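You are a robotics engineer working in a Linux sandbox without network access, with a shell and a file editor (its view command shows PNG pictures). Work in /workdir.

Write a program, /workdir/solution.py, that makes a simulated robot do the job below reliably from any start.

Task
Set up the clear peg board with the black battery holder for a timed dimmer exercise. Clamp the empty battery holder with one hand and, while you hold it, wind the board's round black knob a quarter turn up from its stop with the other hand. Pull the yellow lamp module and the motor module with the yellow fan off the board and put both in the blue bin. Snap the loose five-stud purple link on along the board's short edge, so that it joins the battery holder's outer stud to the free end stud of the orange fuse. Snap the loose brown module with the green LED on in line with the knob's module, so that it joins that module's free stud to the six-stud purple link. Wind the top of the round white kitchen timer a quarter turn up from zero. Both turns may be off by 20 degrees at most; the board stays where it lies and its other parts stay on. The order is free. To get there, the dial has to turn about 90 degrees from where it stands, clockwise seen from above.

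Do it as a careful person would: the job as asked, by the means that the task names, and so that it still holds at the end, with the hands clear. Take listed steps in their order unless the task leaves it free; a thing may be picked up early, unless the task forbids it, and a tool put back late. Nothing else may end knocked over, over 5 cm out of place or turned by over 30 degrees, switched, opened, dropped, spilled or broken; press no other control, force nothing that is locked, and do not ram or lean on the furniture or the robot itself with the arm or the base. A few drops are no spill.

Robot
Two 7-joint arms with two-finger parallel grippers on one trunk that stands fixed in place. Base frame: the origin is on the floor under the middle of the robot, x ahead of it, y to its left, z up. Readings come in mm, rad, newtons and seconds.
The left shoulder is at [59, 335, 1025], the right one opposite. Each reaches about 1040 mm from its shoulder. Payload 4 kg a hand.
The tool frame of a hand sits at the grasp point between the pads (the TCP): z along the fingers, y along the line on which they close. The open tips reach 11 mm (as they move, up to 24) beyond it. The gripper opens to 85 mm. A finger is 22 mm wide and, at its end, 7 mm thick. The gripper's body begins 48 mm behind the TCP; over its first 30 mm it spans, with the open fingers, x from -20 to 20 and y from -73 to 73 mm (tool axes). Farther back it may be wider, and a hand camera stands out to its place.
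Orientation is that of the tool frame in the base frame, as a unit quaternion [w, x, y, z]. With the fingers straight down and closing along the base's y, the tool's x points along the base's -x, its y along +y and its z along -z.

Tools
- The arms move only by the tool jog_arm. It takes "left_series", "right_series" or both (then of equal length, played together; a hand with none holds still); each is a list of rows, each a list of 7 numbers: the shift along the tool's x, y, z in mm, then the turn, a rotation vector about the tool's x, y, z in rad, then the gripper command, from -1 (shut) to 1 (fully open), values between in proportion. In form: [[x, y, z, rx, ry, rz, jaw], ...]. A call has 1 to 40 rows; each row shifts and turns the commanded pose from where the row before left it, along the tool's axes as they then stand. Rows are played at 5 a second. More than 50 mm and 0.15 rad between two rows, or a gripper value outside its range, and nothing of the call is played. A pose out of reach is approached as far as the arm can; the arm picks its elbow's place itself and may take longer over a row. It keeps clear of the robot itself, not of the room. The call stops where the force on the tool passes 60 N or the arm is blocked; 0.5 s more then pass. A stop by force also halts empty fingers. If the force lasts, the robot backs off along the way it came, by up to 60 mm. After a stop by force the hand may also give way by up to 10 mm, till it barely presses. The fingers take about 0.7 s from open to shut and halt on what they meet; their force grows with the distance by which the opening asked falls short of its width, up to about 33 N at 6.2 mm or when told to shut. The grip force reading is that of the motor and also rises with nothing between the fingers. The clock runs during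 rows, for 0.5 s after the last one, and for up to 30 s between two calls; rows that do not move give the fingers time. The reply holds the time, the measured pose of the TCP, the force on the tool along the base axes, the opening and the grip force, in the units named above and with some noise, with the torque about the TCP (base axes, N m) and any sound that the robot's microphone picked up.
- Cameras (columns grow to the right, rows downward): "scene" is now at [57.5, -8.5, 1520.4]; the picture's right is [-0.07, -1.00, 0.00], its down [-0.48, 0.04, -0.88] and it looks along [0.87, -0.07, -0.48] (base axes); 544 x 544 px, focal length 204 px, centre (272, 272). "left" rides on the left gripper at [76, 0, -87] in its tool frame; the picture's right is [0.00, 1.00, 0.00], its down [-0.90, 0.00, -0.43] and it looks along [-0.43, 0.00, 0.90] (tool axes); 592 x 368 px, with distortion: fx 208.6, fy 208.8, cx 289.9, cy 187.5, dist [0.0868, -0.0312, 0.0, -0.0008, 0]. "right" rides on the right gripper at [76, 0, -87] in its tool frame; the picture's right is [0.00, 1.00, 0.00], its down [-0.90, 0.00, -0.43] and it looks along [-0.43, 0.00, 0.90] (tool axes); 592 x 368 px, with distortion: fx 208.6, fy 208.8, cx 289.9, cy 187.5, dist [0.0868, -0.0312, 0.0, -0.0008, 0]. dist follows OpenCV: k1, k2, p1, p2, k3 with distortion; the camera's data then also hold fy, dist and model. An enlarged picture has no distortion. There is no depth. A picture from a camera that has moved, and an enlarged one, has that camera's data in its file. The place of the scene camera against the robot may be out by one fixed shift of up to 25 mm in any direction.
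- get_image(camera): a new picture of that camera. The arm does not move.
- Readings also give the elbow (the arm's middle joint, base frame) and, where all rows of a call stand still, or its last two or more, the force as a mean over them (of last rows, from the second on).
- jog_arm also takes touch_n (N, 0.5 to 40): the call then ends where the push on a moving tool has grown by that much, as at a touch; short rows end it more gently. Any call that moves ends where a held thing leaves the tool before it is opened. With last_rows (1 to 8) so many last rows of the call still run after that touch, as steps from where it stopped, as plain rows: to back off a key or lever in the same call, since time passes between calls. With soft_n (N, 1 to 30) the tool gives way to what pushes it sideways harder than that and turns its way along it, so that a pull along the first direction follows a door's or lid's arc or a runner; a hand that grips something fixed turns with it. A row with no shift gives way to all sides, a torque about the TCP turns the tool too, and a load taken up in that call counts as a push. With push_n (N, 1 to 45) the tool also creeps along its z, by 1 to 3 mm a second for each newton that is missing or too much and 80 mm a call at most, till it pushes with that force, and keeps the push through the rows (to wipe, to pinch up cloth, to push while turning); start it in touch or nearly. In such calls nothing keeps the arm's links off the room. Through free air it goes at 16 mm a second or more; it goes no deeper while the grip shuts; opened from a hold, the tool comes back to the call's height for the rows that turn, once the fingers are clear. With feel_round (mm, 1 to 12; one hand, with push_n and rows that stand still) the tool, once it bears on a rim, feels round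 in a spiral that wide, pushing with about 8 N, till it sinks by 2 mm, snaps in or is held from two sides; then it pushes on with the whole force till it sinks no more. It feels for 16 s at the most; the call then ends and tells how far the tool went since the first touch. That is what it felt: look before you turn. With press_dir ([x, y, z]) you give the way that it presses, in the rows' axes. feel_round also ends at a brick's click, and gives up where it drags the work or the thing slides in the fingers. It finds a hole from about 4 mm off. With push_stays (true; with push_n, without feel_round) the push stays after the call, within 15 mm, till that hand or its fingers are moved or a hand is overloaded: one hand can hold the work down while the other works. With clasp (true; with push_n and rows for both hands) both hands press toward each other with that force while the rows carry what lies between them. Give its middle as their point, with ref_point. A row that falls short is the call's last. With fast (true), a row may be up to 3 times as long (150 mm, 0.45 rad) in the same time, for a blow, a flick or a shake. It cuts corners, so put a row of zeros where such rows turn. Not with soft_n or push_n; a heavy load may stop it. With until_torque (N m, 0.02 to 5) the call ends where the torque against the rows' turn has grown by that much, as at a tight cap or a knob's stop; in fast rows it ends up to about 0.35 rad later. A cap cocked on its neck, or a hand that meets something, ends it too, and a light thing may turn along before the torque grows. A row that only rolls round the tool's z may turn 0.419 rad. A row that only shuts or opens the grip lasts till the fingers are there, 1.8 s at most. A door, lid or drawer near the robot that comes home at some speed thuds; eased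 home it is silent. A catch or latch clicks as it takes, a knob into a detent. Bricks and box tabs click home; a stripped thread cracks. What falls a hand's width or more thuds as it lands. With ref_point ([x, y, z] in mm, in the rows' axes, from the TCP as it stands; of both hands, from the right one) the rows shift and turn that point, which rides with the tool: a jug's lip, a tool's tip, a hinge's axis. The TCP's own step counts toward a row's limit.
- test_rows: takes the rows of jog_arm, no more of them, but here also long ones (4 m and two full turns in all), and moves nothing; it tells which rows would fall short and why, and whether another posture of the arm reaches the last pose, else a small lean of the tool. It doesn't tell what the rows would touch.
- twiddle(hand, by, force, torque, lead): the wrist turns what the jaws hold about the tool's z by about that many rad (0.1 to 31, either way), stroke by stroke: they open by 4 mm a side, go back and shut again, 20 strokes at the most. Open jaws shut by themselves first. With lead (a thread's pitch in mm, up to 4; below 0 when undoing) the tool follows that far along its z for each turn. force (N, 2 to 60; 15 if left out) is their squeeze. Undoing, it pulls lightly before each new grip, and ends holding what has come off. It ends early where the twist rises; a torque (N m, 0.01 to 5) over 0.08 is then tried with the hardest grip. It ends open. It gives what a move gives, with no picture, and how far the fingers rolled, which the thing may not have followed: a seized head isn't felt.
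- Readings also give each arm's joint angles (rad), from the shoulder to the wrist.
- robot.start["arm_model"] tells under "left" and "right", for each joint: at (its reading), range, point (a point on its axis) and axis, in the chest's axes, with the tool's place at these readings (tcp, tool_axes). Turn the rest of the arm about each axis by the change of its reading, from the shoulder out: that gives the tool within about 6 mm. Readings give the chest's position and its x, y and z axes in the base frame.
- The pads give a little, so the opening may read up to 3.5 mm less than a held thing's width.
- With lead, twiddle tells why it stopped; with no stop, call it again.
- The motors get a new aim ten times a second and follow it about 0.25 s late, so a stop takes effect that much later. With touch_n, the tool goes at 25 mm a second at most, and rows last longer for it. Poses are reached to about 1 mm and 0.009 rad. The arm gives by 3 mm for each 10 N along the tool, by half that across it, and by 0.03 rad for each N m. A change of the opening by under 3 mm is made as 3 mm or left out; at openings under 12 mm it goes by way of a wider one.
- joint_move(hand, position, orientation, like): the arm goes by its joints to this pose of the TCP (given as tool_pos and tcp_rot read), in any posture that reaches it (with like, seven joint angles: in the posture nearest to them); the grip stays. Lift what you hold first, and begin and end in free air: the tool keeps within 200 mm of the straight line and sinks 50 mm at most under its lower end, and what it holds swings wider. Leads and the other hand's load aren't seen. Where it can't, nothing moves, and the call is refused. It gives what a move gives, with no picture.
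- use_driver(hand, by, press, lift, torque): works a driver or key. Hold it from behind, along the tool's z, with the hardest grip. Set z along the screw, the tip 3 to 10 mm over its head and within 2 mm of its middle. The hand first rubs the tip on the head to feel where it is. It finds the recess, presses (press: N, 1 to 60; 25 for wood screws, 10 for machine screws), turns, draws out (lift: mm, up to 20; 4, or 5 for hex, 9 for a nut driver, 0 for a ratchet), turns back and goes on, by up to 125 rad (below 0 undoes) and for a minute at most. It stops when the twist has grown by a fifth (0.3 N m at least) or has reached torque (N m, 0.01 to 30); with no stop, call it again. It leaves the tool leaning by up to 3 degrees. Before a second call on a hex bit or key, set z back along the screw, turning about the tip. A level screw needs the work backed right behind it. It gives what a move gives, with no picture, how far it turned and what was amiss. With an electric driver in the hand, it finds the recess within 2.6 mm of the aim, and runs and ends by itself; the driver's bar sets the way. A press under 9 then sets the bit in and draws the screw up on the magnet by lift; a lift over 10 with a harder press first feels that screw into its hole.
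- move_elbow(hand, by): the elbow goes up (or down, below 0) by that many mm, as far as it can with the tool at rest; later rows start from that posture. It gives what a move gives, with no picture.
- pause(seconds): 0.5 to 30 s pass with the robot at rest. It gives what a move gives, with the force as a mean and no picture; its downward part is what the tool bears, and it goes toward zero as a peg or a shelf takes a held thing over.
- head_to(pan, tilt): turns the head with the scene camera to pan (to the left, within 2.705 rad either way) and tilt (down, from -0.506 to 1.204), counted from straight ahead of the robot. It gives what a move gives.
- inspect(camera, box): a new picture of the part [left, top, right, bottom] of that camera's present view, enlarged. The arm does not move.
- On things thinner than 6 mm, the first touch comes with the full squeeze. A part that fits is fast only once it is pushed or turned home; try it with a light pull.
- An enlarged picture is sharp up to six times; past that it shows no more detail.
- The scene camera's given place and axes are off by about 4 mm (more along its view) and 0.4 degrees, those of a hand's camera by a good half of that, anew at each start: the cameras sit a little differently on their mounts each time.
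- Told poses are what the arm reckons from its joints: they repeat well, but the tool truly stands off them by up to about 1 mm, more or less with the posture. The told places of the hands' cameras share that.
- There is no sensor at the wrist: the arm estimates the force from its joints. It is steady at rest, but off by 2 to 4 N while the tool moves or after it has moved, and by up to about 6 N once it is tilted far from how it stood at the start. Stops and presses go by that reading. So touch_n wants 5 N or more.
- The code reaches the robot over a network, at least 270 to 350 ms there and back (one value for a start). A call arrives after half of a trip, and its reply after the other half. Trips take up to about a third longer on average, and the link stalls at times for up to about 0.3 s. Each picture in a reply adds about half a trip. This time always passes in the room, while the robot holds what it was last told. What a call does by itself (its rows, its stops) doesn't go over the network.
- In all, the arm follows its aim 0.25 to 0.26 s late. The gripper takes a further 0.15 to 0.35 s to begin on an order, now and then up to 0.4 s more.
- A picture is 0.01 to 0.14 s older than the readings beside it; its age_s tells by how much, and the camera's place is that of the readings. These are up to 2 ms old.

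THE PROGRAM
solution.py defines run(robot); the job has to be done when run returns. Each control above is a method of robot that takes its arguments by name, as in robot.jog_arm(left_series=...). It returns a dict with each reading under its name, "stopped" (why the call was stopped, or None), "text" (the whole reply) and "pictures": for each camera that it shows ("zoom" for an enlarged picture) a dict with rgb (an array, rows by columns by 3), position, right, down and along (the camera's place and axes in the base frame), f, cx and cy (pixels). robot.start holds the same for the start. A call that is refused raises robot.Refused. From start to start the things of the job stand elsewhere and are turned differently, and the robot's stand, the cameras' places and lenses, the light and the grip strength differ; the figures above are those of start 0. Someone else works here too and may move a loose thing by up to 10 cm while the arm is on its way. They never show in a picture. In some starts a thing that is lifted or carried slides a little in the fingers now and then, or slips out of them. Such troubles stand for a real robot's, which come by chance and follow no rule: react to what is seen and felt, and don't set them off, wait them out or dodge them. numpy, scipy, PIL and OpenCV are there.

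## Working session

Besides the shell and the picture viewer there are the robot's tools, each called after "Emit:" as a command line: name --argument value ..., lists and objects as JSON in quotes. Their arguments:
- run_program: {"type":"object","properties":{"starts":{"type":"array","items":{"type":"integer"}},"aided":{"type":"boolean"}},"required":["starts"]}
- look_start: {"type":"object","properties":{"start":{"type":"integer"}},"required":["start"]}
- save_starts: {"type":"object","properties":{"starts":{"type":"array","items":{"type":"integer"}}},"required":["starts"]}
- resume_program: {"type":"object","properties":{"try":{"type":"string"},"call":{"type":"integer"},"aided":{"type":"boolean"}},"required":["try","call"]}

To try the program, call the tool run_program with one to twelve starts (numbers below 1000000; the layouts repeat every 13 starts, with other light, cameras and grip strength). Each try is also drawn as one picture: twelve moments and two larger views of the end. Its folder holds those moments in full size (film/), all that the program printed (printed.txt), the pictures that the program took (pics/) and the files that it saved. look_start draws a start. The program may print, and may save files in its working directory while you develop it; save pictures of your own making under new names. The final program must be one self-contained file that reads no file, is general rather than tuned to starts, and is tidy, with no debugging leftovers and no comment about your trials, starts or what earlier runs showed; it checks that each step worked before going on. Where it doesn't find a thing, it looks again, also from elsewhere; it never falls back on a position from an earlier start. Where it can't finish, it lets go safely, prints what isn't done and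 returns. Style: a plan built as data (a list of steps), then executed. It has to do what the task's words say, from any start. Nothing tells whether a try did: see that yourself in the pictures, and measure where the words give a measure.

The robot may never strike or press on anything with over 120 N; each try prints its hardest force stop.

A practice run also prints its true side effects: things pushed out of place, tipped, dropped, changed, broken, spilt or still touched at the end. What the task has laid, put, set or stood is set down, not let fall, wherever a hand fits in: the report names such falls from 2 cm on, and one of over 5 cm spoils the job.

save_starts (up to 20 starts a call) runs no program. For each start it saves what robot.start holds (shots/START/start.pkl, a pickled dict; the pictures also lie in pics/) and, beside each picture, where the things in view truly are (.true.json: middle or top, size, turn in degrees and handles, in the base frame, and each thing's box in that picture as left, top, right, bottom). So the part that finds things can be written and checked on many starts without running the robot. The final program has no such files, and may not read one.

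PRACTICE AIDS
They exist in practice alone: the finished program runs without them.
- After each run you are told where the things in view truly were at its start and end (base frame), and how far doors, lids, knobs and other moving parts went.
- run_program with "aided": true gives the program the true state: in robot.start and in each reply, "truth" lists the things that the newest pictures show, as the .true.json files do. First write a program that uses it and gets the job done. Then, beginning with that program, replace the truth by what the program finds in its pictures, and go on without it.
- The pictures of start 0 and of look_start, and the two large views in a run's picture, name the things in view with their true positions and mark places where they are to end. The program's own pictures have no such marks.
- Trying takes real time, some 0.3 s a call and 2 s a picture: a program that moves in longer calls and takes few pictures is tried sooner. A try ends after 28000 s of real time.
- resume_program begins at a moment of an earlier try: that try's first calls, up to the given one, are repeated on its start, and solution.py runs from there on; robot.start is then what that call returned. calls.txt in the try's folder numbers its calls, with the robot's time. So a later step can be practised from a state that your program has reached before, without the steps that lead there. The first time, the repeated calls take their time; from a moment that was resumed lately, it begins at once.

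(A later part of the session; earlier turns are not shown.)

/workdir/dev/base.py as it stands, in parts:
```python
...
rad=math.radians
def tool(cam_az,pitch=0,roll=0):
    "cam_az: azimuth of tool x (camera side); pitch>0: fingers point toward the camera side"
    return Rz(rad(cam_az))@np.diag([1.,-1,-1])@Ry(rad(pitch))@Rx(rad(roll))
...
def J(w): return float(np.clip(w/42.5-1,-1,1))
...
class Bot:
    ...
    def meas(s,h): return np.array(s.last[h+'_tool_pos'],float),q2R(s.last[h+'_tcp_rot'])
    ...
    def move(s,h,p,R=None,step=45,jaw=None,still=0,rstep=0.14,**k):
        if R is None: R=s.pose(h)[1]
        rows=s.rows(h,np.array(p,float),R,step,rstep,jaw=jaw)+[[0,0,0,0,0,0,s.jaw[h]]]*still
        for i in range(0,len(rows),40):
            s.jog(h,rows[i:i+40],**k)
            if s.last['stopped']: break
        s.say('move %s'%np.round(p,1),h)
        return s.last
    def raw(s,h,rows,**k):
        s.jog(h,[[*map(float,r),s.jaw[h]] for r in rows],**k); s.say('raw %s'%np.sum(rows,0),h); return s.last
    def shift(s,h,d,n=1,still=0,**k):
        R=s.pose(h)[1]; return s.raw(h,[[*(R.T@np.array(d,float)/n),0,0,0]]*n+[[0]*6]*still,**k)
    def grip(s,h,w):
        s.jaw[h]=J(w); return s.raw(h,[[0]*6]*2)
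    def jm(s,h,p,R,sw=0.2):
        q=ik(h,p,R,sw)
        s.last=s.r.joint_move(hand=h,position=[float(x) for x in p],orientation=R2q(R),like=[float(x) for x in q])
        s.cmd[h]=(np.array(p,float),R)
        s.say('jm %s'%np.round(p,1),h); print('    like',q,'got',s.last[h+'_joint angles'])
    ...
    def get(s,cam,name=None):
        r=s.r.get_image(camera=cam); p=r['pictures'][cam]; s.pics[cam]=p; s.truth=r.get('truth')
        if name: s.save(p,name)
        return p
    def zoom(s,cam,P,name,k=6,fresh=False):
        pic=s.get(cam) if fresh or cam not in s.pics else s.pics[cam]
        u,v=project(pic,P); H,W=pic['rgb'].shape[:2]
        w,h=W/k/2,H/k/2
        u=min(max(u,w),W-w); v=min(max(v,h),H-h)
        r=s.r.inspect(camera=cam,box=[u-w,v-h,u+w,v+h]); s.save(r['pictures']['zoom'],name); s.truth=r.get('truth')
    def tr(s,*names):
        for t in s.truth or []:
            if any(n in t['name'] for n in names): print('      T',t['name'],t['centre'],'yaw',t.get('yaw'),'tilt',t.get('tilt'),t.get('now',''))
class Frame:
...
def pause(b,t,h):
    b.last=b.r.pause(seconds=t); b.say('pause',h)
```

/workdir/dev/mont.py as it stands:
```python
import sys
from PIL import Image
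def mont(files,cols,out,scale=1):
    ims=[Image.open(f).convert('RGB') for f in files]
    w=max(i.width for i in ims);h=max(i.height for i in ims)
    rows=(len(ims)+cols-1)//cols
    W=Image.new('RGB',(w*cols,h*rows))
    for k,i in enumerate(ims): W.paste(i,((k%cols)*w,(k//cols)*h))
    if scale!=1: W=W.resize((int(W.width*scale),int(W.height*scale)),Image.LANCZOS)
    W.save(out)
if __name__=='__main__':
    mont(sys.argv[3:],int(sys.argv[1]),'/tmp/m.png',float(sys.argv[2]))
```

```bash
cd /workdir; cat $(ls -d runs/* | tail -1)/printed.txt
```

```text
1.4 move [ 400 -200 1150] r p=[400.0, -200.5, 1149.8] F=[-0.6, 0.1, -0.2] T=[-0.01, -0.34, -0.19] w=85.1 g=0.1  
11.0 jm [ 601.  168. 1030.] l p=[600.4, 167.6, 1029.9] F=[-0.8, 0.4, -0.2] T=[-0.02, -0.17, 0.01] w=85.1 g=0.0  
    like [ 0.16  0.65 -0.29  1.    0.17  1.51 -0.4 ] got [0.171, 0.656, -0.258, 0.997, 0.159, 1.506, -0.387]
12.1 move [601. 168. 960.] l p=[601.2, 168.6, 959.9] F=[-0.3, 1.4, -0.6] T=[-0.15, -0.11, -0.03] w=72.5 g=0.0  
14.1 move [601. 168. 933.] l p=[600.7, 168.0, 932.5] F=[-0.4, -0.2, -0.4] T=[0.04, -0.02, 0.02] w=72.5 g=0.1  
[-0.002, 1.0, -0.001, -0.001]
15.7 raw [0 0 0 0 0 0] l p=[600.9, 167.9, 933.0] F=[-0.4, -0.1, -0.5] T=[0.02, 0.01, 0.02] w=66.2 g=0.0  
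17.3 raw [0 0 0 0 0 0] l p=[600.8, 167.9, 932.9] F=[-0.4, -0.4, -0.5] T=[0.02, 0.01, 0.06] w=59.6 g=0.3  
21.1 pause l p=[600.8, 167.9, 932.9] F=[-0.4, -0.3, -0.4] T=[0.02, 0.02, 0.05] w=59.6 g=0.3  
24.9 pause l p=[600.8, 167.9, 932.9] F=[-0.4, -0.4, -0.5] T=[0.03, 0.0, 0.04] w=59.6 g=0.1  
26.4 raw [0 0 0 0 0 0] l p=[600.8, 167.9, 933.0] F=[-0.3, -0.2, -0.5] T=[0.03, 0.01, 0.04] w=66.2 g=0.1  
28.0 raw [0 0 0 0 0 0] l p=[600.8, 167.9, 933.0] F=[-0.3, -0.3, -0.3] T=[0.04, 0.01, 0.04] w=59.6 g=2.5  
31.8 pause l p=[600.8, 167.9, 933.0] F=[-0.4, -0.2, -0.4] T=[0.02, -0.01, 0.05] w=59.6 g=2.6  
35.6 pause l p=[600.8, 167.9, 933.0] F=[-0.3, -0.2, -0.4] T=[0.03, 0.01, 0.04] w=59.6 g=2.9  
37.0 raw [0 0 0 0 0 0] l p=[600.8, 167.9, 933.0] F=[-0.3, -0.2, -0.5] T=[0.04, 0.0, 0.04] w=65.9 g=0.0  
38.6 raw [0 0 0 0 0 0] l p=[600.8, 167.9, 933.0] F=[-0.2, -0.3, -0.5] T=[0.03, 0.01, 0.05] w=59.6 g=3.2  
42.4 pause l p=[600.8, 167.9, 933.0] F=[-0.1, -0.2, -0.5] T=[0.04, 0.03, 0.05] w=59.6 g=3.6  
46.1 pause l p=[600.8, 167.9, 933.0] F=[-0.3, -0.2, -0.6] T=[0.02, 0.0, 0.04] w=59.6 g=3.3  
47.7 raw [0 0 0 0 0 0] l p=[600.8, 167.9, 933.0] F=[-0.3, -0.2, -0.6] T=[0.02, 0.01, 0.04] w=65.9 g=0.1  
49.5 raw [0 0 0 0 0 0] l p=[600.9, 167.8, 933.2] F=[-0.2, -0.2, -0.4] T=[0.02, 0.01, 0.03] w=59.2 g=18.0  
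53.3 pause l p=[600.9, 167.8, 933.2] F=[-0.2, -0.1, -0.3] T=[0.01, 0.0, 0.04] w=59.2 g=18.3  
57.1 pause l p=[600.9, 167.8, 933.2] F=[-0.3, -0.1, -0.3] T=[0.03, 0.01, 0.05] w=59.2 g=17.7  
58.5 raw [0 0 0 0 0 0] l p=[600.9, 167.8, 933.2] F=[-0.3, -0.2, -0.6] T=[0.04, 0.0, 0.04] w=67.0 g=0.1  
60.1 raw [0 0 0 0 0 0] l p=[600.9, 167.8, 933.4] F=[-0.2, -0.2, -0.5] T=[0.02, 0.01, 0.04] w=59.2 g=19.0  
63.9 pause l p=[600.9, 167.8, 933.4] F=[-0.3, -0.2, -0.5] T=[0.04, 0.02, 0.04] w=59.2 g=18.9  
67.6 pause l p=[600.9, 167.8, 933.4] F=[-0.3, -0.3, -0.6] T=[0.06, -0.01, 0.04] w=59.2 g=19.0  
69.2 raw [0 0 0 0 0 0] l p=[600.9, 167.8, 933.4] F=[-0.3, -0.3, -0.6] T=[0.05, 0.0, 0.05] w=67.0 g=0.2  
71.3 raw [0 0 0 0 0 0] l p=[600.9, 167.8, 933.6] F=[-0.3, -0.3, -0.5] T=[0.04, -0.01, 0.03] w=59.2 g=32.6  
75.1 pause l p=[600.9, 167.8, 933.6] F=[-0.3, -0.3, -0.4] T=[0.06, 0.0, 0.03] w=59.2 g=32.6  
78.9 pause l p=[600.9, 167.8, 933.6] F=[-0.3, -0.4, -0.5] T=[0.1, 0.0, 0.04] w=59.2 g=32.6  
84.7 pause l p=[600.9, 167.8, 933.6] F=[-0.3, -0.4, -0.4] T=[0.07, 0.02, 0.05] w=59.2 g=32.6  
90.5 pause l p=[600.9, 167.8, 933.6] F=[-0.3, -0.4, -0.3] T=[0.06, 0.01, 0.04] w=59.2 g=32.7  
96.2 pause l p=[600.9, 167.8, 933.6] F=[-0.3, -0.5, -0.4] T=[0.09, 0.0, 0.04] w=59.2 g=32.2  
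97.8 move [ 400 -300 1150] r p=[399.7, -299.8, 1150.5] F=[-0.4, 0.4, 0.3] T=[-0.17, -0.26, -0.23] w=85.1 g=0.0  
97.8  l p=[600.8, 167.8, 933.6] F=[-0.6, -0.3, -0.4] T=[0.09, -0.01, 0.04] w=59.2 g=32.6  
109.8 jm [ 485.   28. 1100.] r p=[485.3, 28.0, 1100.0] F=[0.6, -0.2, -1.6] T=[0.07, -0.14, -0.16] w=85.1 g=0.1  ['heard: pop']
    like [ 0.59  0.63 -0.28  0.82  0.17  1.71 -0.79] got [0.593, 0.635, -0.255, 0.81, 0.15, 1.71, -0.778]
109.8  l p=[601.0, 167.9, 933.4] F=[-0.3, 0.0, -0.7] T=[0.17, -0.08, -0.03] w=59.2 g=32.4  ['heard: pop']
112.2 raw [0 0 0 0 0 0] l p=[601.1, 167.8, 933.3] F=[-1.4, 0.5, 4.2] T=[0.19, 0.08, -0.05] w=59.2 g=32.9  
114.6 raw [0 0 0 0 0 0] l p=[601.2, 167.8, 933.2] F=[-2.4, 1.0, 8.7] T=[0.22, 0.25, -0.06] w=59.2 g=32.5  
116.9 raw [0 0 0 0 0 0] l p=[601.3, 167.8, 932.9] F=[-3.1, 1.4, 11.6] T=[0.15, 0.22, -0.05] w=59.2 g=32.5  
119.3 raw [0 0 0 0 0 0] l p=[601.4, 167.7, 932.8] F=[-5.8, 2.3, 20.3] T=[0.26, 0.14, -0.11] w=59.2 g=32.8  
121.7 raw [0 0 0 0 0 0] l p=[602.5, 167.5, 931.3] F=[-7.7, 3.3, 30.2] T=[0.22, 0.14, -0.04] w=59.2 g=32.8  
124.1 raw [0 0 0 0 0 0] l p=[602.3, 167.4, 932.1] F=[0.5, 0.1, 2.7] T=[0.03, -0.12, -0.08] w=59.2 g=32.4  
125.5 raw [ 0.  -0.  -0.4  0.   0.   0. ] l p=[602.0, 167.6, 932.8] F=[0.1, -0.4, 2.5] T=[0.02, 0.05, -0.02] w=59.2 g=32.6  
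126.9 raw [ 0.  -0.  -0.4  0.   0.   0. ] l p=[601.7, 167.6, 933.0] F=[0.0, 0.4, 2.0] T=[0.0, 0.01, 0.02] w=59.2 g=32.4  
128.2 raw [ 0.  -0.  -0.4  0.   0.   0. ] l p=[601.5, 167.4, 933.0] F=[-0.3, 0.2, 2.0] T=[0.0, 0.03, 0.03] w=59.2 g=32.6  
129.6 raw [ 0.  -0.  -0.4  0.   0.   0. ] l p=[601.3, 167.4, 932.9] F=[-0.3, 0.2, 2.1] T=[-0.01, 0.02, 0.02] w=59.2 g=32.7  
131.0 raw [ 0.  -0.  -0.4  0.   0.   0. ] l p=[601.2, 168.2, 933.3] F=[0.0, -0.5, 1.1] T=[0.0, 0.1, 0.05] w=59.2 g=32.5  
132.4 raw [ 0.  -0.  -0.4  0.   0.   0. ] l p=[601.2, 168.5, 933.3] F=[-0.1, -0.1, 1.2] T=[-0.01, 0.1, 0.05] w=59.2 g=32.7  
133.8 raw [ 0.  -0.  -0.4  0.   0.   0. ] l p=[601.3, 168.6, 933.3] F=[0.0, -0.1, 1.2] T=[0.02, 0.12, 0.05] w=59.2 g=32.5  
135.2 raw [ 0.  -0.  -0.4  0.   0.   0. ] l p=[601.2, 167.8, 933.4] F=[-0.1, -0.1, -1.1] T=[0.06, 0.01, 0.03] w=59.2 g=32.1  
      T battery holder [590.0, 168.0, 917.0] yaw -90.0 tilt 5 
      T practice board [542.0, 70.0, 904.0] yaw -90.0 tilt 0 
```

```bash
cd /workdir/runs/006_start11; ls film; python3 ../../dev/mont.py 3 1 s.png film/0[6-9]*.png film/1*.png
```

```text
00_0s.png
01_17s.png
02_32s.png
03_42s.png
04_53s.png
05_64s.png
06_69s.png
07_85s.png
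08_96s.png
09_117s.png
10_131s.png
11_136s.png
```

View /tmp/m.png

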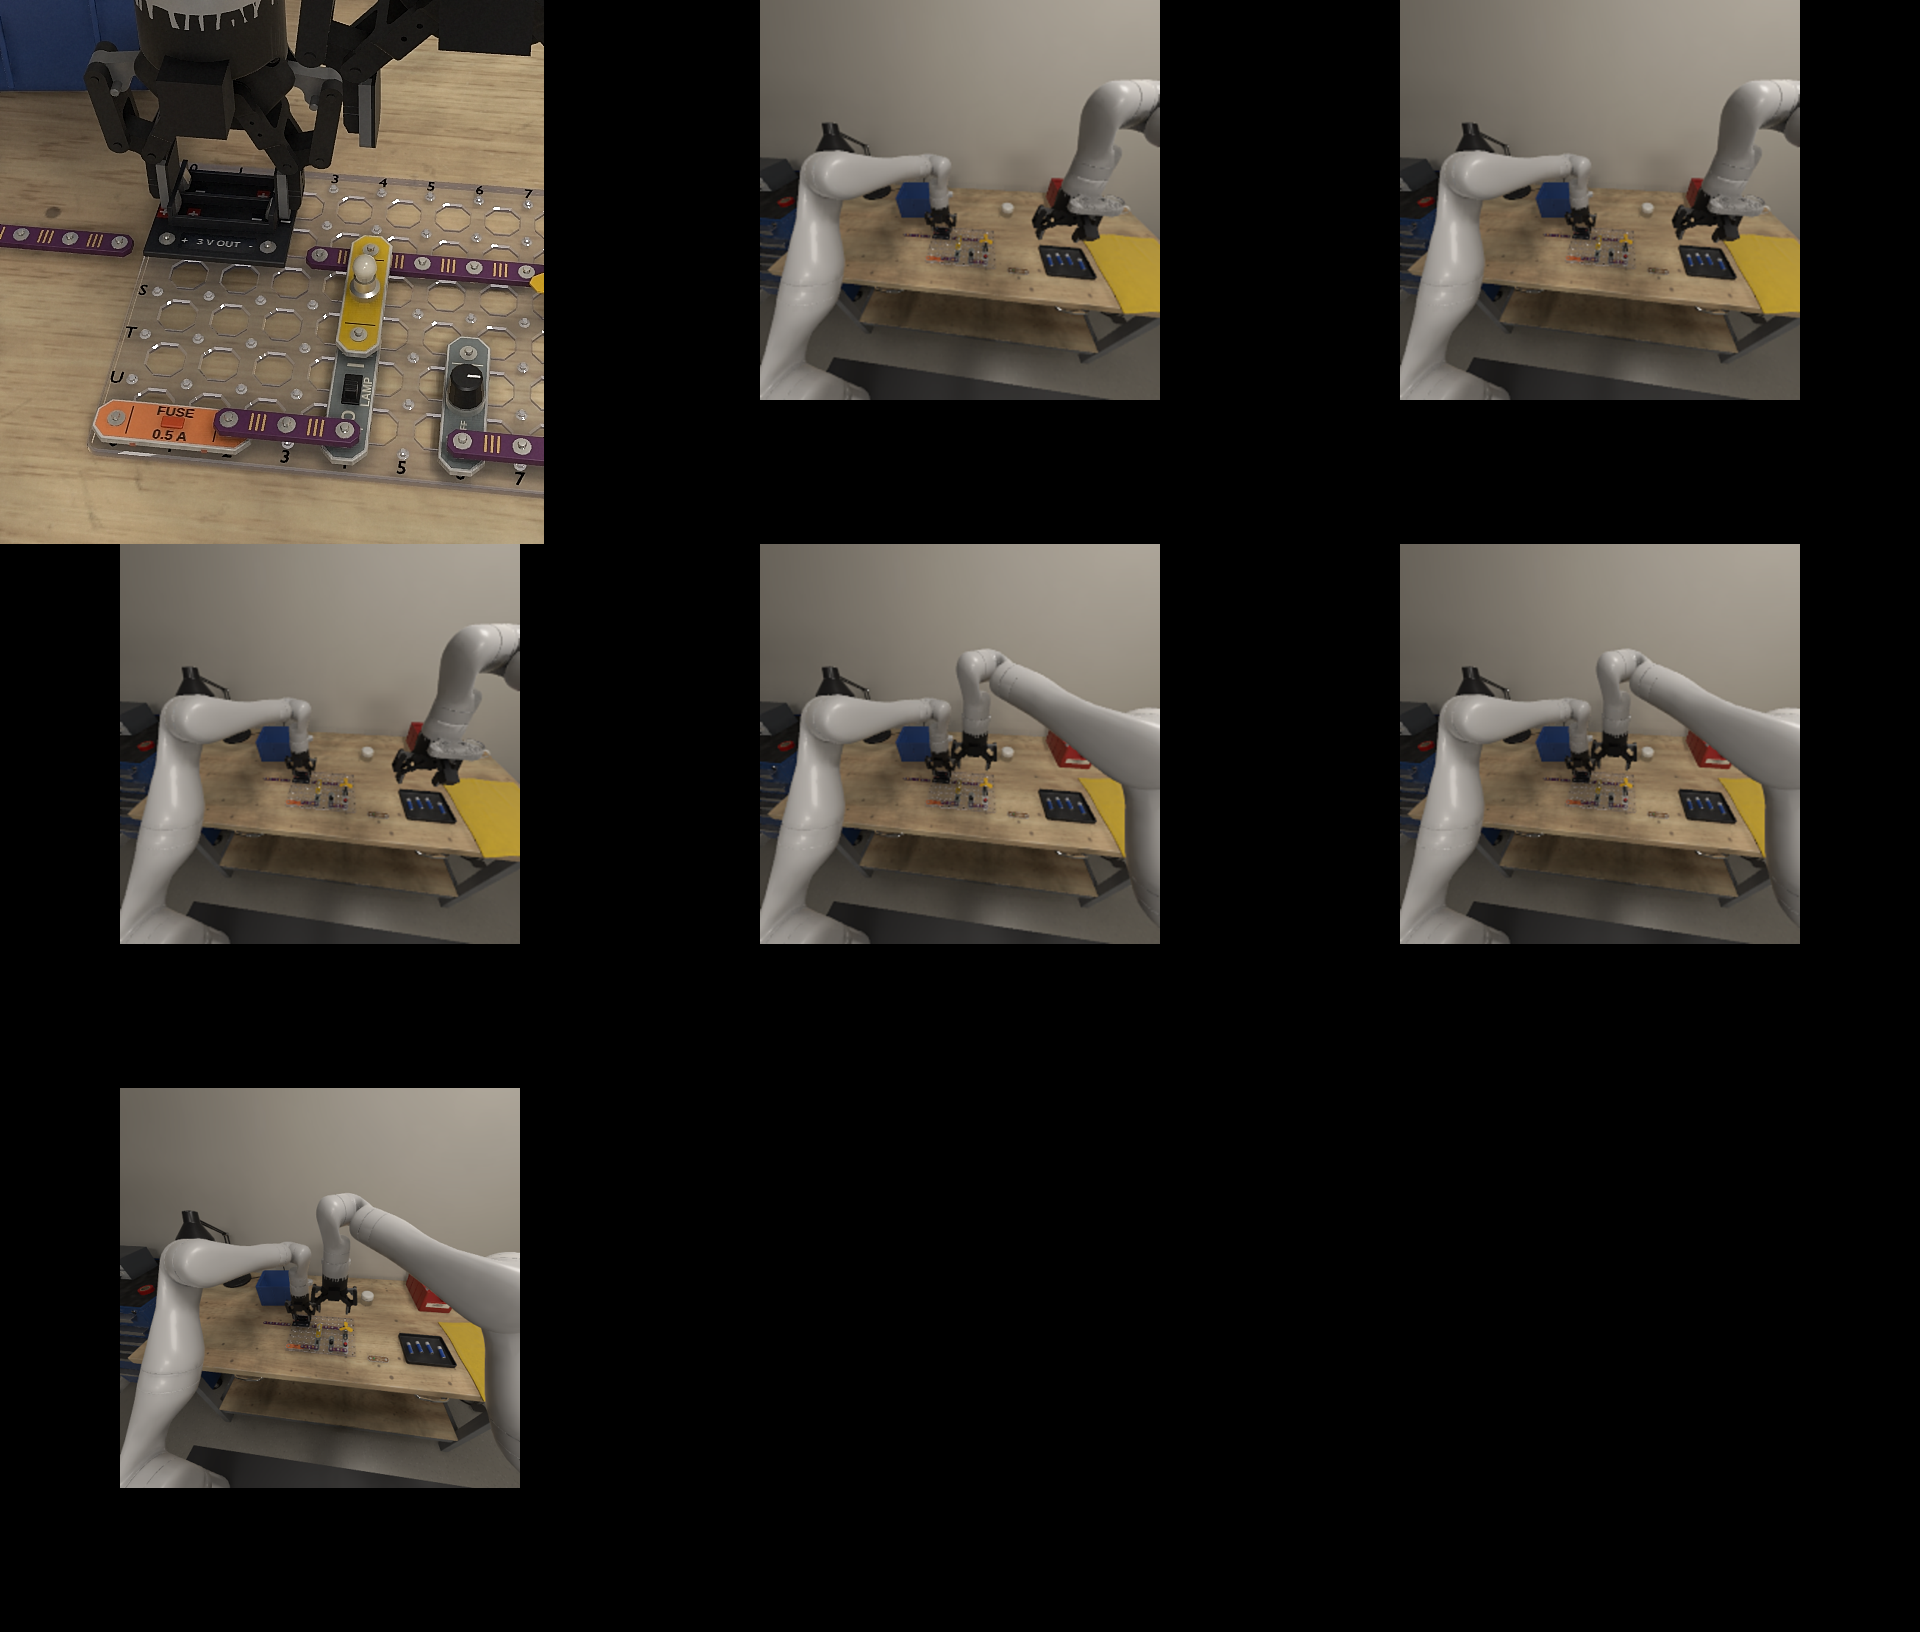

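```bash
cd /workdir; cat dev/base.py > solution.py; cat >> solution.py <<'EOF'
def run(robot):
    b=Bot(robot); B=Frame(541,70,-90)
    b.move('right',[400,-200,1150],None)
    b.jm('left',B(-98,60,1030),tool(0))
    b.jm('right',B(42,-56,1030),tool(0))
    b.move('right',B(42,-56,965),jaw=J(26))
    b.move('right',B(42,-56,946),step=5,touch_n=8)
    h='left'
    b.move(h,B(-98,60,960),jaw=J(66))
    b.move(h,B(-98,60,936),step=5,touch_n=8)
    b.grip(h,57)
    for i in range(2): pause(b,20,h)
    h='right'
    b.last=robot.twiddle(hand=h,by=rad(90),force=5); print(b.last['text']); b.cmd[h]=b.meas(h); b.jaw[h]=J(b.last[h+'_width'])
    b.zoom(h,B(42,-56,920),'k1',2,True); b.tr('board','knob','dimmer','link')
    b.grip(h,26); b.move(h,B(42,-56,1030),step=20)
    b.grip('left',68); b.move('left',B(-98,60,1030),step=20); b.move('left',[450,400,1100],tool(0))
    # pull force on the lamp
    b.move(h,B(-14,0,1000),tool(0),jaw=J(32))
    b.move(h,B(-14,0,935),step=5,touch_n=8)
    b.grip(h,0)
    pause(b,2,h)
    for i in range(14): b.shift(h,[0,0,0.2],still=3)
    b.shift(h,[0,0,6],n=3)
    # snap it back on
    b.move(h,B(-14,0,940),step=2)
    b.move(h,B(-14,0,930),step=1,touch_n=5)
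    for f in [3,5,7,9,12,15,20,25]:
        b.raw(h,[[0]*6]*6,push_n=f)
    b.raw(h,[[0]*6]*6,push_n=1)
    b.zoom(h,B(-14,0,920),'l1',2,True); b.tr('board','lamp')
    for i in range(14): b.shift(h,[0,0,0.3],still=3)
    b.grip(h,32); b.shift(h,[0,0,100],n=4)
    b.move(h,[450,-100,1150],tool(0))
    b.zoom('scene',[450,-100,1230],'g0',2,True)
    b.move(h,[450,-100,1150],tool(90),jaw=J(22))
    b.zoom('scene',[450,-100,1230],'g1',2,True)
    b.move('left',[450,230,1230],tool(-90,0,0))
    b.move('left',[450,130,1230],tool(-90,60,0))
    b.get('left','g2')
EOF
```

```text
(no output)
```

Emit:
run_program --starts '[11]' --aided true

```text
start 11: the program ran to its end; ended at 188 s after 75 calls; force stops 0; side effects: none; picture: runs/007_start11/film.png
truly, at the start (base frame, mm): battery holder middle [590.0, 168.0, 915.0], turned -90.0 degrees; dimmer knob middle [485.0, 28.0, 924.0], turned to 0.0 degrees (shut 0.0, open 270.0); lamp module middle [541.0, 84.0, 928.0], turned -90.0 degrees; spares bin middle [766.0, 292.0, 962.0], turned 6.0 degrees; fan motor middle [541.0, -28.0, 929.0], turned -90.0 degrees; practice board middle [541.0, 70.0, 904.0], turned -90.0 degrees; dial middle [764.0, -139.0, 948.0], turned to 0.0 degrees (shut 0.0, open 355.0); medium link middle [457.0, 112.0, 917.0], turned -90.0 degrees; fuse module middle [457.0, 168.0, 910.0], turned -90.0 degrees; lamp switch module middle [485.0, 84.0, 910.0], turned -90.0 degrees; green led module middle [441.0, -150.0, 906.0], turned 0.0 degrees; fan middle [541.0, -28.0, 950.0], turned to -0.0 degrees (shut 0.0, open 360.0); medium link middle [457.0, 0.0, 917.0], turned -90.0 degrees; fan key middle [485.0, -28.0, 920.0], slid to -0.0 (shut 0.0, open 3.0);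 dimmer module middle [485.0, 28.0, 911.0], turned -90.0 degrees; push key module middle [485.0, -28.0, 911.0], turned -90.0 degrees
truly, at the end (base frame, mm): battery holder middle [590.0, 168.0, 915.0], turned -90.0 degrees; dimmer knob middle [485.0, 28.0, 924.0], turned to 90.2 degrees (shut 0.0, open 270.0); lamp module middle [541.0, 84.0, 928.0], turned -90.0 degrees; spares bin middle [766.0, 292.0, 962.0], turned 6.0 degrees; fan motor middle [541.0, -28.0, 929.0], turned -90.0 degrees; practice board middle [541.0, 70.0, 904.0], turned -90.0 degrees; dial middle [764.0, -139.0, 948.0], turned to 0.0 degrees (shut 0.0, open 355.0); fan middle [541.0, -28.0, 950.0], turned to -0.0 degrees (shut 0.0, open 360.0); fan key middle [485.0, -28.0, 920.0], slid to -0.0 (shut 0.0, open 3.0); green led module middle [441.0, -150.0, 906.0], turned 0.0 degrees; push key module middle [485.0, -28.0, 911.0], turned -90.0 degrees; medium link middle [457.0, 0.0, 917.0], turned -90.0 degrees; dimmer module middle [485.0, 28.0, 911.0], turned -90.0 degrees; lamp switch middle [482.0, 84.0, 917.0], slid to 0.0 (shut 0.0, open 6.0); battery middle [497.0, -278.0, 911.0], turned 0.0 degrees; six-stud link middle [569.0, 42.0, 910.0], turned -90.0 degrees
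truly, parts that move: dimmer knob turns from 0 (shut) to 270 (open) degrees: 0 at the start, 0 to 90.2 on the way, 90.2 at the end; dial turns from 0 (shut) to 355 (open) degrees: 0 at the start, 0 to 0 on the way, 0 at the end; fan turns from 0 (shut) to 360 (open) degrees: -0 at the start, -0 to -0 on the way, -0 at the end; fan key slides from 0 (shut) to 3 (open) mm: -0 at the start, -0 to -0 on the way, -0 at the end; lamp switch slides from 0 (shut) to 6 (open) mm: 0 at the start, 0 to 0 on the way, 0 at the end; front bay spring slides from 0 (shut) to 3 (open) mm: -0 at the start, -0 to -0 on the way, -0 at the end
    T lamp switch [483.0, 84.0, 917.0] yaw None tilt None 0.0
150.2 raw [ 0.  -0.  -0.3  0.   0.   0. ] r p=[540.8, 84.0, 934.4] F=[0.6, 0.9, 2.0] T=[-0.02, -0.17, -0.14] w=22.6 g=33.3  
151.8 raw [ 0.  -0.  -0.3  0.   0.   0. ] r p=[540.8, 84.0, 934.4] F=[0.5, 1.0, 2.0] T=[-0.02, -0.19, -0.14] w=22.6 g=32.7  
153.4 raw [ 0.  -0.  -0.3  0.   0.   0. ] r p=[540.8, 84.0, 934.4] F=[0.6, 0.9, 2.1] T=[-0.02, -0.18, -0.14] w=22.6 g=33.0  
154.9 raw [ 0.  -0.  -0.3  0.   0.   0. ] r p=[540.8, 84.0, 934.5] F=[0.9, 1.0, 0.1] T=[-0.03, -0.15, -0.13] w=22.6 g=32.9  
156.5 raw [ 0.  -0.  -0.3  0.   0.   0. ] r p=[540.8, 84.0, 934.5] F=[0.8, 0.9, -0.2] T=[-0.04, -0.13, -0.14] w=22.6 g=32.2  
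158.1 raw [ 0.  -0.  -0.3  0.   0.   0. ] r p=[540.8, 84.0, 934.5] F=[0.7, 0.9, -0.2] T=[-0.05, -0.13, -0.13] w=22.6 g=32.2  
159.7 raw [ 0.  -0.  -0.3  0.   0.   0. ] r p=[540.8, 84.0, 935.8] F=[1.1, 1.2, 0.9] T=[0.0, -0.17, -0.12] w=22.6 g=32.9  
161.3 raw [ 0.  -0.  -0.3  0.   0.   0. ] r p=[540.7, 84.0, 935.8] F=[1.2, 1.4, 1.3] T=[0.0, -0.17, -0.13] w=22.6 g=32.8  
162.8 raw [ 0.  -0.  -0.3  0.   0.   0. ] r p=[540.7, 84.0, 935.9] F=[0.9, 0.7, -0.2] T=[0.01, -0.19, -0.17] w=22.6 g=32.9  
164.4 raw [ 0.  -0.  -0.3  0.   0.   0. ] r p=[540.7, 84.0, 935.9] F=[0.7, 0.7, -0.6] T=[0.0, -0.19, -0.17] w=22.6 g=32.8  
166.0 raw [ 0.  -0.  -0.3  0.   0.   0. ] r p=[540.7, 84.0, 935.9] F=[0.7, 0.7, -0.6] T=[0.0, -0.17, -0.17] w=22.6 g=33.2  
167.6 raw [ 0.  -0.  -0.3  0.   0.   0. ] r p=[540.6, 84.0, 937.0] F=[0.6, 0.6, -1.2] T=[0.08, -0.19, -0.18] w=22.6 g=32.7  
169.2 raw [ 0.  -0.  -0.3  0.   0.   0. ] r p=[540.6, 84.0, 936.9] F=[0.5, 0.5, -1.2] T=[0.07, -0.19, -0.18] w=22.6 g=32.8  
170.8 raw [ 0.  -0.  -0.3  0.   0.   0. ] r p=[540.6, 84.0, 936.9] F=[0.5, 0.5, -1.3] T=[0.07, -0.2, -0.17] w=22.6 g=33.1  
172.4 raw [0 0 0 0 0 0] r p=[540.6, 84.0, 937.0] F=[0.4, 0.5, -1.1] T=[0.07, -0.21, -0.18] w=31.8 g=0.1  
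174.0 raw [   0.    -0.4 -100.     0.     0.     0. ] r p=[540.8, 84.0, 1037.0] F=[0.6, 2.4, -0.9] T=[-0.4, -0.02, -0.13] w=31.8 g=0.1  
176.1 move [ 450 -100 1150] r p=[448.5, -99.7, 1148.9] F=[0.2, 0.3, -0.3] T=[-0.18, -0.13, -0.17] w=31.8 g=0.1  
180.3 move [ 450 -100 1150] r p=[449.3, -99.6, 1148.5] F=[0.6, 0.3, -0.8] T=[0.04, -0.08, -0.28] w=21.8 g=0.0  
185.3 move [ 450  230 1230] l p=[449.4, 229.6, 1228.7] F=[-0.8, 0.1, -0.7] T=[-0.08, -0.04, -0.1] w=68.8 g=0.1  
187.9 move [ 450  130 1230] l p=[449.3, 130.0, 1228.8] F=[-1.9, 1.5, -2.3] T=[-0.56, -0.25, 0.6] w=68.8 g=0.0
```

```bash
cd /workdir; d=$(ls -d runs/* | tail -1); cat $d/printed.txt | cut -c1-220; cd $d; python3 ../../dev/mont.py 3 1 k1.png l1.png g0.png g1.png g2.png
```

```text
1.4 move [ 400 -200 1150] r p=[400.0, -200.5, 1149.8] F=[-0.6, 0.1, -0.2] T=[-0.01, -0.34, -0.19] w=85.1 g=0.1  
11.0 jm [ 601.  168. 1030.] l p=[600.4, 167.6, 1029.9] F=[-0.8, 0.4, -0.2] T=[-0.02, -0.17, 0.01] w=85.1 g=0.0  
    like [ 0.16  0.65 -0.29  1.    0.17  1.51 -0.4 ] got [0.171, 0.656, -0.258, 0.997, 0.159, 1.506, -0.387]
22.2 jm [ 485.   28. 1030.] r p=[484.7, 28.3, 1029.9] F=[-0.9, -0.2, -0.7] T=[0.04, -0.33, -0.27] w=85.1 g=0.0  
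    like [ 0.56  0.63 -0.3   1.05  0.17  1.49 -0.81] got [0.565, 0.635, -0.276, 1.038, 0.162, 1.489, -0.801]
24.0 move [485.  28. 965.] r p=[485.2, 27.8, 965.1] F=[-1.8, -0.5, -0.4] T=[0.12, -0.33, -0.22] w=26.3 g=0.0  
25.6 move [485.  28. 946.] r p=[485.3, 28.1, 945.6] F=[-0.9, 0.1, -0.3] T=[0.06, -0.18, -0.3] w=26.3 g=0.0  
26.8 move [601. 168. 960.] l p=[601.2, 168.3, 960.2] F=[-0.8, -0.1, -0.9] T=[0.03, -0.1, 0.14] w=66.2 g=0.1  
28.6 move [601. 168. 936.] l p=[600.9, 167.8, 935.2] F=[-1.7, -0.2, -0.4] T=[0.07, -0.16, -0.05] w=66.2 g=0.1  
30.0 raw [0 0 0 0 0 0] l p=[600.9, 167.8, 936.2] F=[-1.6, -0.3, -0.4] T=[0.08, -0.14, -0.04] w=59.2 g=18.5  
50.8 pause l p=[600.9, 167.8, 936.2] F=[-1.7, -0.3, -0.3] T=[0.08, -0.15, -0.04] w=59.2 g=18.3  
71.6 pause l p=[600.9, 167.8, 936.2] F=[-1.8, -0.4, -0.4] T=[0.13, -0.17, -0.05] w=59.2 g=18.3  
time: 79.3
left_tool_pos: [600.9, 167.8, 936.2]
left_tcp_rot: [-0.002, 1.0, -0.001, 0.0]
left_contact_force: [-1.5, -0.8, 0.0]
left_mean force: [-1.46, -0.67, 0.01]
left_wrist_torque: [0.15, -0.18, -0.01]
left_width: 59.2
left_gripper_force: 18.5
left_joint angles: [0.15, 0.712, -0.276, 1.208, 0.192, 1.248, -0.421]
left_elbow: [330.9, 295.0, 1344.0]
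right_tool_pos: [484.8, 27.8, 946.0]
right_tcp_rot: [0.001, 0.708, -0.707, 0.001]
right_contact_force: [-0.9, 0.2, 0.3]
right_mean force: [-0.86, 0.21, 0.35]
right_wrist_torque: [-0.13, -0.25, -0.19]
right_width: 25.9
right_gripper_force: 0.1
right_joint angles: [0.812, 0.663, 0.213, 1.243, -0.134, 1.251, -2.171]
right_elbow: [242.9, -145.1, 1356.2]
chest position: [-0.0, 0.1, 1024.8]
chest axes: [[1.0, 0.0, 0.0], [0.0, 1.0, 0.0], [0.0, 0.0, 1.0]]
head pan, tilt: [0.11, 0.641]
fingers rolled: 1.571
strokes: 2
      T dimmer knob [485.0, 28.0, 924.0] yaw None tilt None 90.2
      T practice board [541.0, 70.0, 904.0] yaw -90.0 tilt 0 
      T dimmer module [485.0, 28.0, 911.0] yaw -90.0 tilt 0 
      T medium link [457.0, 0.0, 917.0] yaw -90.0 tilt 0 
      T six-stud link [569.0, 42.0, 910.0] yaw -90.0 tilt 0 
      T medium link [457.0, 112.0, 917.0] yaw -90.0 tilt 0 
81.5 raw [0 0 0 0 0 0] r p=[484.8, 27.8, 946.0] F=[-0.9, 0.2, 0.3] T=[-0.12, -0.25, -0.18] w=25.9 g=0.0  
83.4 move [ 485.   28. 1030.] r p=[485.0, 27.6, 1030.3] F=[1.0, 0.5, -0.9] T=[0.01, -0.08, -0.1] w=25.9 g=0.1  
85.0 raw [0 0 0 0 0 0] l p=[600.9, 167.8, 936.3] F=[-1.4, -0.7, -0.3] T=[0.14, -0.18, -0.03] w=68.8 g=0.0  
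86.8 move [ 601.  168. 1030.] l p=[600.5, 167.4, 1030.0] F=[-1.7, -0.3, -1.4] T=[0.11, -0.29, 0.03] w=68.8 g=0.0  
89.7 move [ 450  400 1100] l p=[450.6, 399.3, 1099.6] F=[0.0, -0.4, -1.5] T=[-0.06, -0.09, 0.0] w=68.8 g=0.0  
92.9 move [ 541.   84. 1000.] r p=[540.8, 83.9, 999.7] F=[1.1, 0.5, -1.1] T=[-0.13, -0.06, -0.32] w=31.8 g=0.1  
96.3 move [541.  84. 935.] r p=[540.5, 84.1, 934.3] F=[0.8, 0.9, -0.6] T=[0.02, 0.11, -0.19] w=31.8 g=0.0  
97.9 raw [0 0 0 0 0 0] r p=[540.5, 84.2, 934.7] F=[0.9, 1.0, -0.1] T=[0.01, 0.06, -0.22] w=22.6 g=33.0  
100.7 pause r p=[540.5, 84.2, 934.7] F=[1.0, 0.9, -0.1] T=[0.03, 0.05, -0.21] w=22.6 g=33.0  
102.3 raw [ 0.   0.  -0.2  0.   0.   0. ] r p=[540.5, 84.2, 934.7] F=[1.0, 0.9, -0.1] T=[0.02, 0.06, -0.22] w=22.6 g=32.6  
104.6 raw [ 0.   0.  -0.2  0.   0.   0. ] r p=[540.9, 84.3, 938.4] F=[0.2, 0.9, -0.9] T=[-0.04, -0.16, -0.24] w=22.6 g=32.5  ['heard: pop']
106.2 raw [ 0.   0.  -0.2  0.   0.   0. ] r p=[540.7, 84.1, 935.9] F=[0.4, 0.8, -0.6] T=[-0.13, 0.07, -0.19] w=22.6 g=32.9  
107.8 raw [ 0.   0.  -0.2  0.   0.   0. ] r p=[540.7, 84.1, 935.9] F=[0.5, 0.8, -0.6] T=[-0.14, 0.08, -0.19] w=22.6 g=32.5  
110.1 raw [ 0.   0.  -0.2  0.   0.   0. ] r p=[540.7, 84.1, 935.8] F=[0.4, 0.8, -0.4] T=[-0.08, -0.01, -0.24] w=22.6 g=32.6  
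111.7 raw [ 0.   0.  -0.2  0.   0.   0. ] r p=[540.7, 84.1, 935.8] F=[0.3, 0.8, -0.6] T=[-0.07, -0.01, -0.25] w=22.6 g=32.5  
113.3 raw [ 0.   0.  -0.2  0.   0.   0. ] r p=[540.7, 84.1, 935.8] F=[0.3, 0.8, -0.6] T=[-0.08, -0.02, -0.24] w=22.6 g=32.8  
114.9 raw [ 0.   0.  -0.2  0.   0.   0. ] r p=[540.7, 84.1, 935.8] F=[0.3, 0.8, -0.6] T=[-0.08, -0.01, -0.24] w=22.6 g=32.4  
116.5 raw [ 0.   0.  -0.2  0.   0.   0. ] r p=[540.6, 84.1, 937.1] F=[0.4, 0.9, -0.6] T=[-0.18, 0.01, -0.36] w=22.6 g=32.4  
118.0 raw [ 0.   0.  -0.2  0.   0.   0. ] r p=[540.6, 84.1, 937.0] F=[0.4, 0.9, -0.6] T=[-0.18, 0.0, -0.36] w=22.6 g=33.0  
119.6 raw [ 0.   0.  -0.2  0.   0.   0. ] r p=[540.5, 84.1, 937.0] F=[0.4, 1.0, -0.5] T=[-0.2, 0.01, -0.36] w=22.6 g=32.9  
121.2 raw [ 0.   0.  -0.2  0.   0.   0. ] r p=[540.5, 84.1, 937.0] F=[0.4, 1.0, -0.5] T=[-0.19, 0.01, -0.36] w=22.6 g=32.6  
122.8 raw [ 0.   0.  -0.2  0.   0.   0. ] r p=[540.5, 84.1, 937.0] F=[0.4, 1.0, -0.5] T=[-0.19, 0.01, -0.36] w=22.6 g=32.7  
124.4 raw [ 0.   0.  -0.2  0.   0.   0. ] r p=[540.6, 84.1, 938.0] F=[0.7, 0.8, -0.6] T=[-0.25, 0.03, -0.3] w=22.6 g=32.8  
125.8 raw [ 0.  0. -6.  0.  0.  0.] r p=[540.7, 84.3, 943.7] F=[0.0, 1.6, -0.7] T=[-0.25, -0.12, -0.22] w=22.6 g=32.5  
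126.9 move [541.  84. 940.] r p=[540.6, 83.9, 939.7] F=[0.3, 1.4, -0.2] T=[-0.06, -0.14, -0.19] w=22.6 g=32.7  
129.7 move [541.  84. 930.] r p=[540.6, 84.4, 935.9] F=[0.5, 0.6, -0.3] T=[0.02, 0.1, -0.2] w=22.6 g=32.8 stopped in row 10 (right hand): the force on the tool changed by as much as was asked; the commanded pose now lies
131.7 raw [0 0 0 0 0 0] r p=[540.8, 84.5, 935.9] F=[0.2, 0.4, 2.2] T=[-0.01, 0.11, -0.19] w=22.6 g=32.8  
133.7 raw [0 0 0 0 0 0] r p=[540.9, 84.4, 935.8] F=[-0.4, 0.8, 4.5] T=[0.0, 0.11, -0.2] w=22.6 g=33.1  
135.6 raw [0 0 0 0 0 0] r p=[541.0, 84.5, 935.8] F=[-1.3, -1.0, 7.3] T=[-0.03, 0.13, -0.2] w=22.6 g=32.5  
137.6 raw [0 0 0 0 0 0] r p=[541.0, 84.5, 935.7] F=[-1.6, -0.3, 8.4] T=[-0.02, 0.14, -0.2] w=22.6 g=32.8  
139.6 raw [0 0 0 0 0 0] r p=[541.1, 84.6, 935.7] F=[-2.5, -1.2, 12.3] T=[-0.03, 0.16, -0.2] w=22.6 g=33.0  
141.6 raw [0 0 0 0 0 0] r p=[541.0, 84.5, 935.6] F=[-1.5, -1.0, 14.4] T=[-0.02, 0.13, -0.21] w=22.6 g=32.4  
143.6 raw [0 0 0 0 0 0] r p=[541.2, 84.5, 933.9] F=[-2.5, -1.8, 20.5] T=[-0.07, 0.06, -0.16] w=22.6 g=32.3  
145.6 raw [0 0 0 0 0 0] r p=[541.3, 84.6, 933.9] F=[-3.7, -2.8, 25.4] T=[-0.11, 0.1, -0.18] w=22.6 g=32.8  
147.5 raw [0 0 0 0 0 0] r p=[540.8, 84.0, 934.3] F=[1.4, 1.8, 1.6] T=[-0.05, -0.16, -0.12] w=22.6 g=33.1  
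      T lamp module [541.0, 84.0, 928.0] yaw -90.0 tilt 1 
      T practice board [542.0, 70.0, 904.0] yaw -90.0 tilt 0 
      T lamp switch module [486.0, 84.0, 910.0] yaw -90.0 tilt 0 
      T lamp switch [483.0, 84.0, 917.0] yaw None tilt None 0.0
150.2 raw [ 0.  -0.  -0.3  0.   0.   0. ] r p=[540.8, 84.0, 934.4] F=[0.6, 0.9, 2.0] T=[-0.02, -0.17, -0.14] w=22.6 g=33.3  
151.8 raw [ 0.  -0.  -0.3  0.   0.   0. ] r p=[540.8, 84.0, 934.4] F=[0.5, 1.0, 2.0] T=[-0.02, -0.19, -0.14] w=22.6 g=32.7  
153.4 raw [ 0.  -0.  -0.3  0.   0.   0. ] r p=[540.8, 84.0, 934.4] F=[0.6, 0.9, 2.1] T=[-0.02, -0.18, -0.14] w=22.6 g=33.0  
154.9 raw [ 0.  -0.  -0.3  0.   0.   0. ] r p=[540.8, 84.0, 934.5] F=[0.9, 1.0, 0.1] T=[-0.03, -0.15, -0.13] w=22.6 g=32.9  
156.5 raw [ 0.  -0.  -0.3  0.   0.   0. ] r p=[540.8, 84.0, 934.5] F=[0.8, 0.9, -0.2] T=[-0.04, -0.13, -0.14] w=22.6 g=32.2  
158.1 raw [ 0.  -0.  -0.3  0.   0.   0. ] r p=[540.8, 84.0, 934.5] F=[0.7, 0.9, -0.2] T=[-0.05, -0.13, -0.13] w=22.6 g=32.2  
159.7 raw [ 0.  -0.  -0.3  0.   0.   0. ] r p=[540.8, 84.0, 935.8] F=[1.1, 1.2, 0.9] T=[0.0, -0.17, -0.12] w=22.6 g=32.9  
161.3 raw [ 0.  -0.  -0.3  0.   0.   0. ] r p=[540.7, 84.0, 935.8] F=[1.2, 1.4, 1.3] T=[0.0, -0.17, -0.13] w=22.6 g=32.8  
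162.8 raw [ 0.  -0.  -0.3  0.   0.   0. ] r p=[540.7, 84.0, 935.9] F=[0.9, 0.7, -0.2] T=[0.01, -0.19, -0.17] w=22.6 g=32.9  
164.4 raw [ 0.  -0.  -0.3  0.   0.   0. ] r p=[540.7, 84.0, 935.9] F=[0.7, 0.7, -0.6] T=[0.0, -0.19, -0.17] w=22.6 g=32.8  
166.0 raw [ 0.  -0.  -0.3  0.   0.   0. ] r p=[540.7, 84.0, 935.9] F=[0.7, 0.7, -0.6] T=[0.0, -0.17, -0.17] w=22.6 g=33.2  
167.6 raw [ 0.  -0.  -0.3  0.   0.   0. ] r p=[540.6, 84.0, 937.0] F=[0.6, 0.6, -1.2] T=[0.08, -0.19, -0.18] w=22.6 g=32.7  
169.2 raw [ 0.  -0.  -0.3  0.   0.   0. ] r p=[540.6, 84.0, 936.9] F=[0.5, 0.5, -1.2] T=[0.07, -0.19, -0.18] w=22.6 g=32.8  
170.8 raw [ 0.  -0.  -0.3  0.   0.   0. ] r p=[540.6, 84.0, 936.9] F=[0.5, 0.5, -1.3] T=[0.07, -0.2, -0.17] w=22.6 g=33.1  
172.4 raw [0 0 0 0 0 0] r p=[540.6, 84.0, 937.0] F=[0.4, 0.5, -1.1] T=[0.07, -0.21, -0.18] w=31.8 g=0.1  
174.0 raw [   0.    -0.4 -100.     0.     0.     0. ] r p=[540.8, 84.0, 1037.0] F=[0.6, 2.4, -0.9] T=[-0.4, -0.02, -0.13] w=31.8 g=0.1  
176.1 move [ 450 -100 1150] r p=[448.5, -99.7, 1148.9] F=[0.2, 0.3, -0.3] T=[-0.18, -0.13, -0.17] w=31.8 g=0.1  
180.3 move [ 450 -100 1150] r p=[449.3, -99.6, 1148.5] F=[0.6, 0.3, -0.8] T=[0.04, -0.08, -0.28] w=21.8 g=0.0  
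185.3 move [ 450  230 1230] l p=[449.4, 229.6, 1228.7] F=[-0.8, 0.1, -0.7] T=[-0.08, -0.04, -0.1] w=68.8 g=0.1  
187.9 move [ 450  130 1230] l p=[449.3, 130.0, 1228.8] F=[-1.9, 1.5, -2.3] T=[-0.56, -0.25, 0.6] w=68.8 g=0.0  
```

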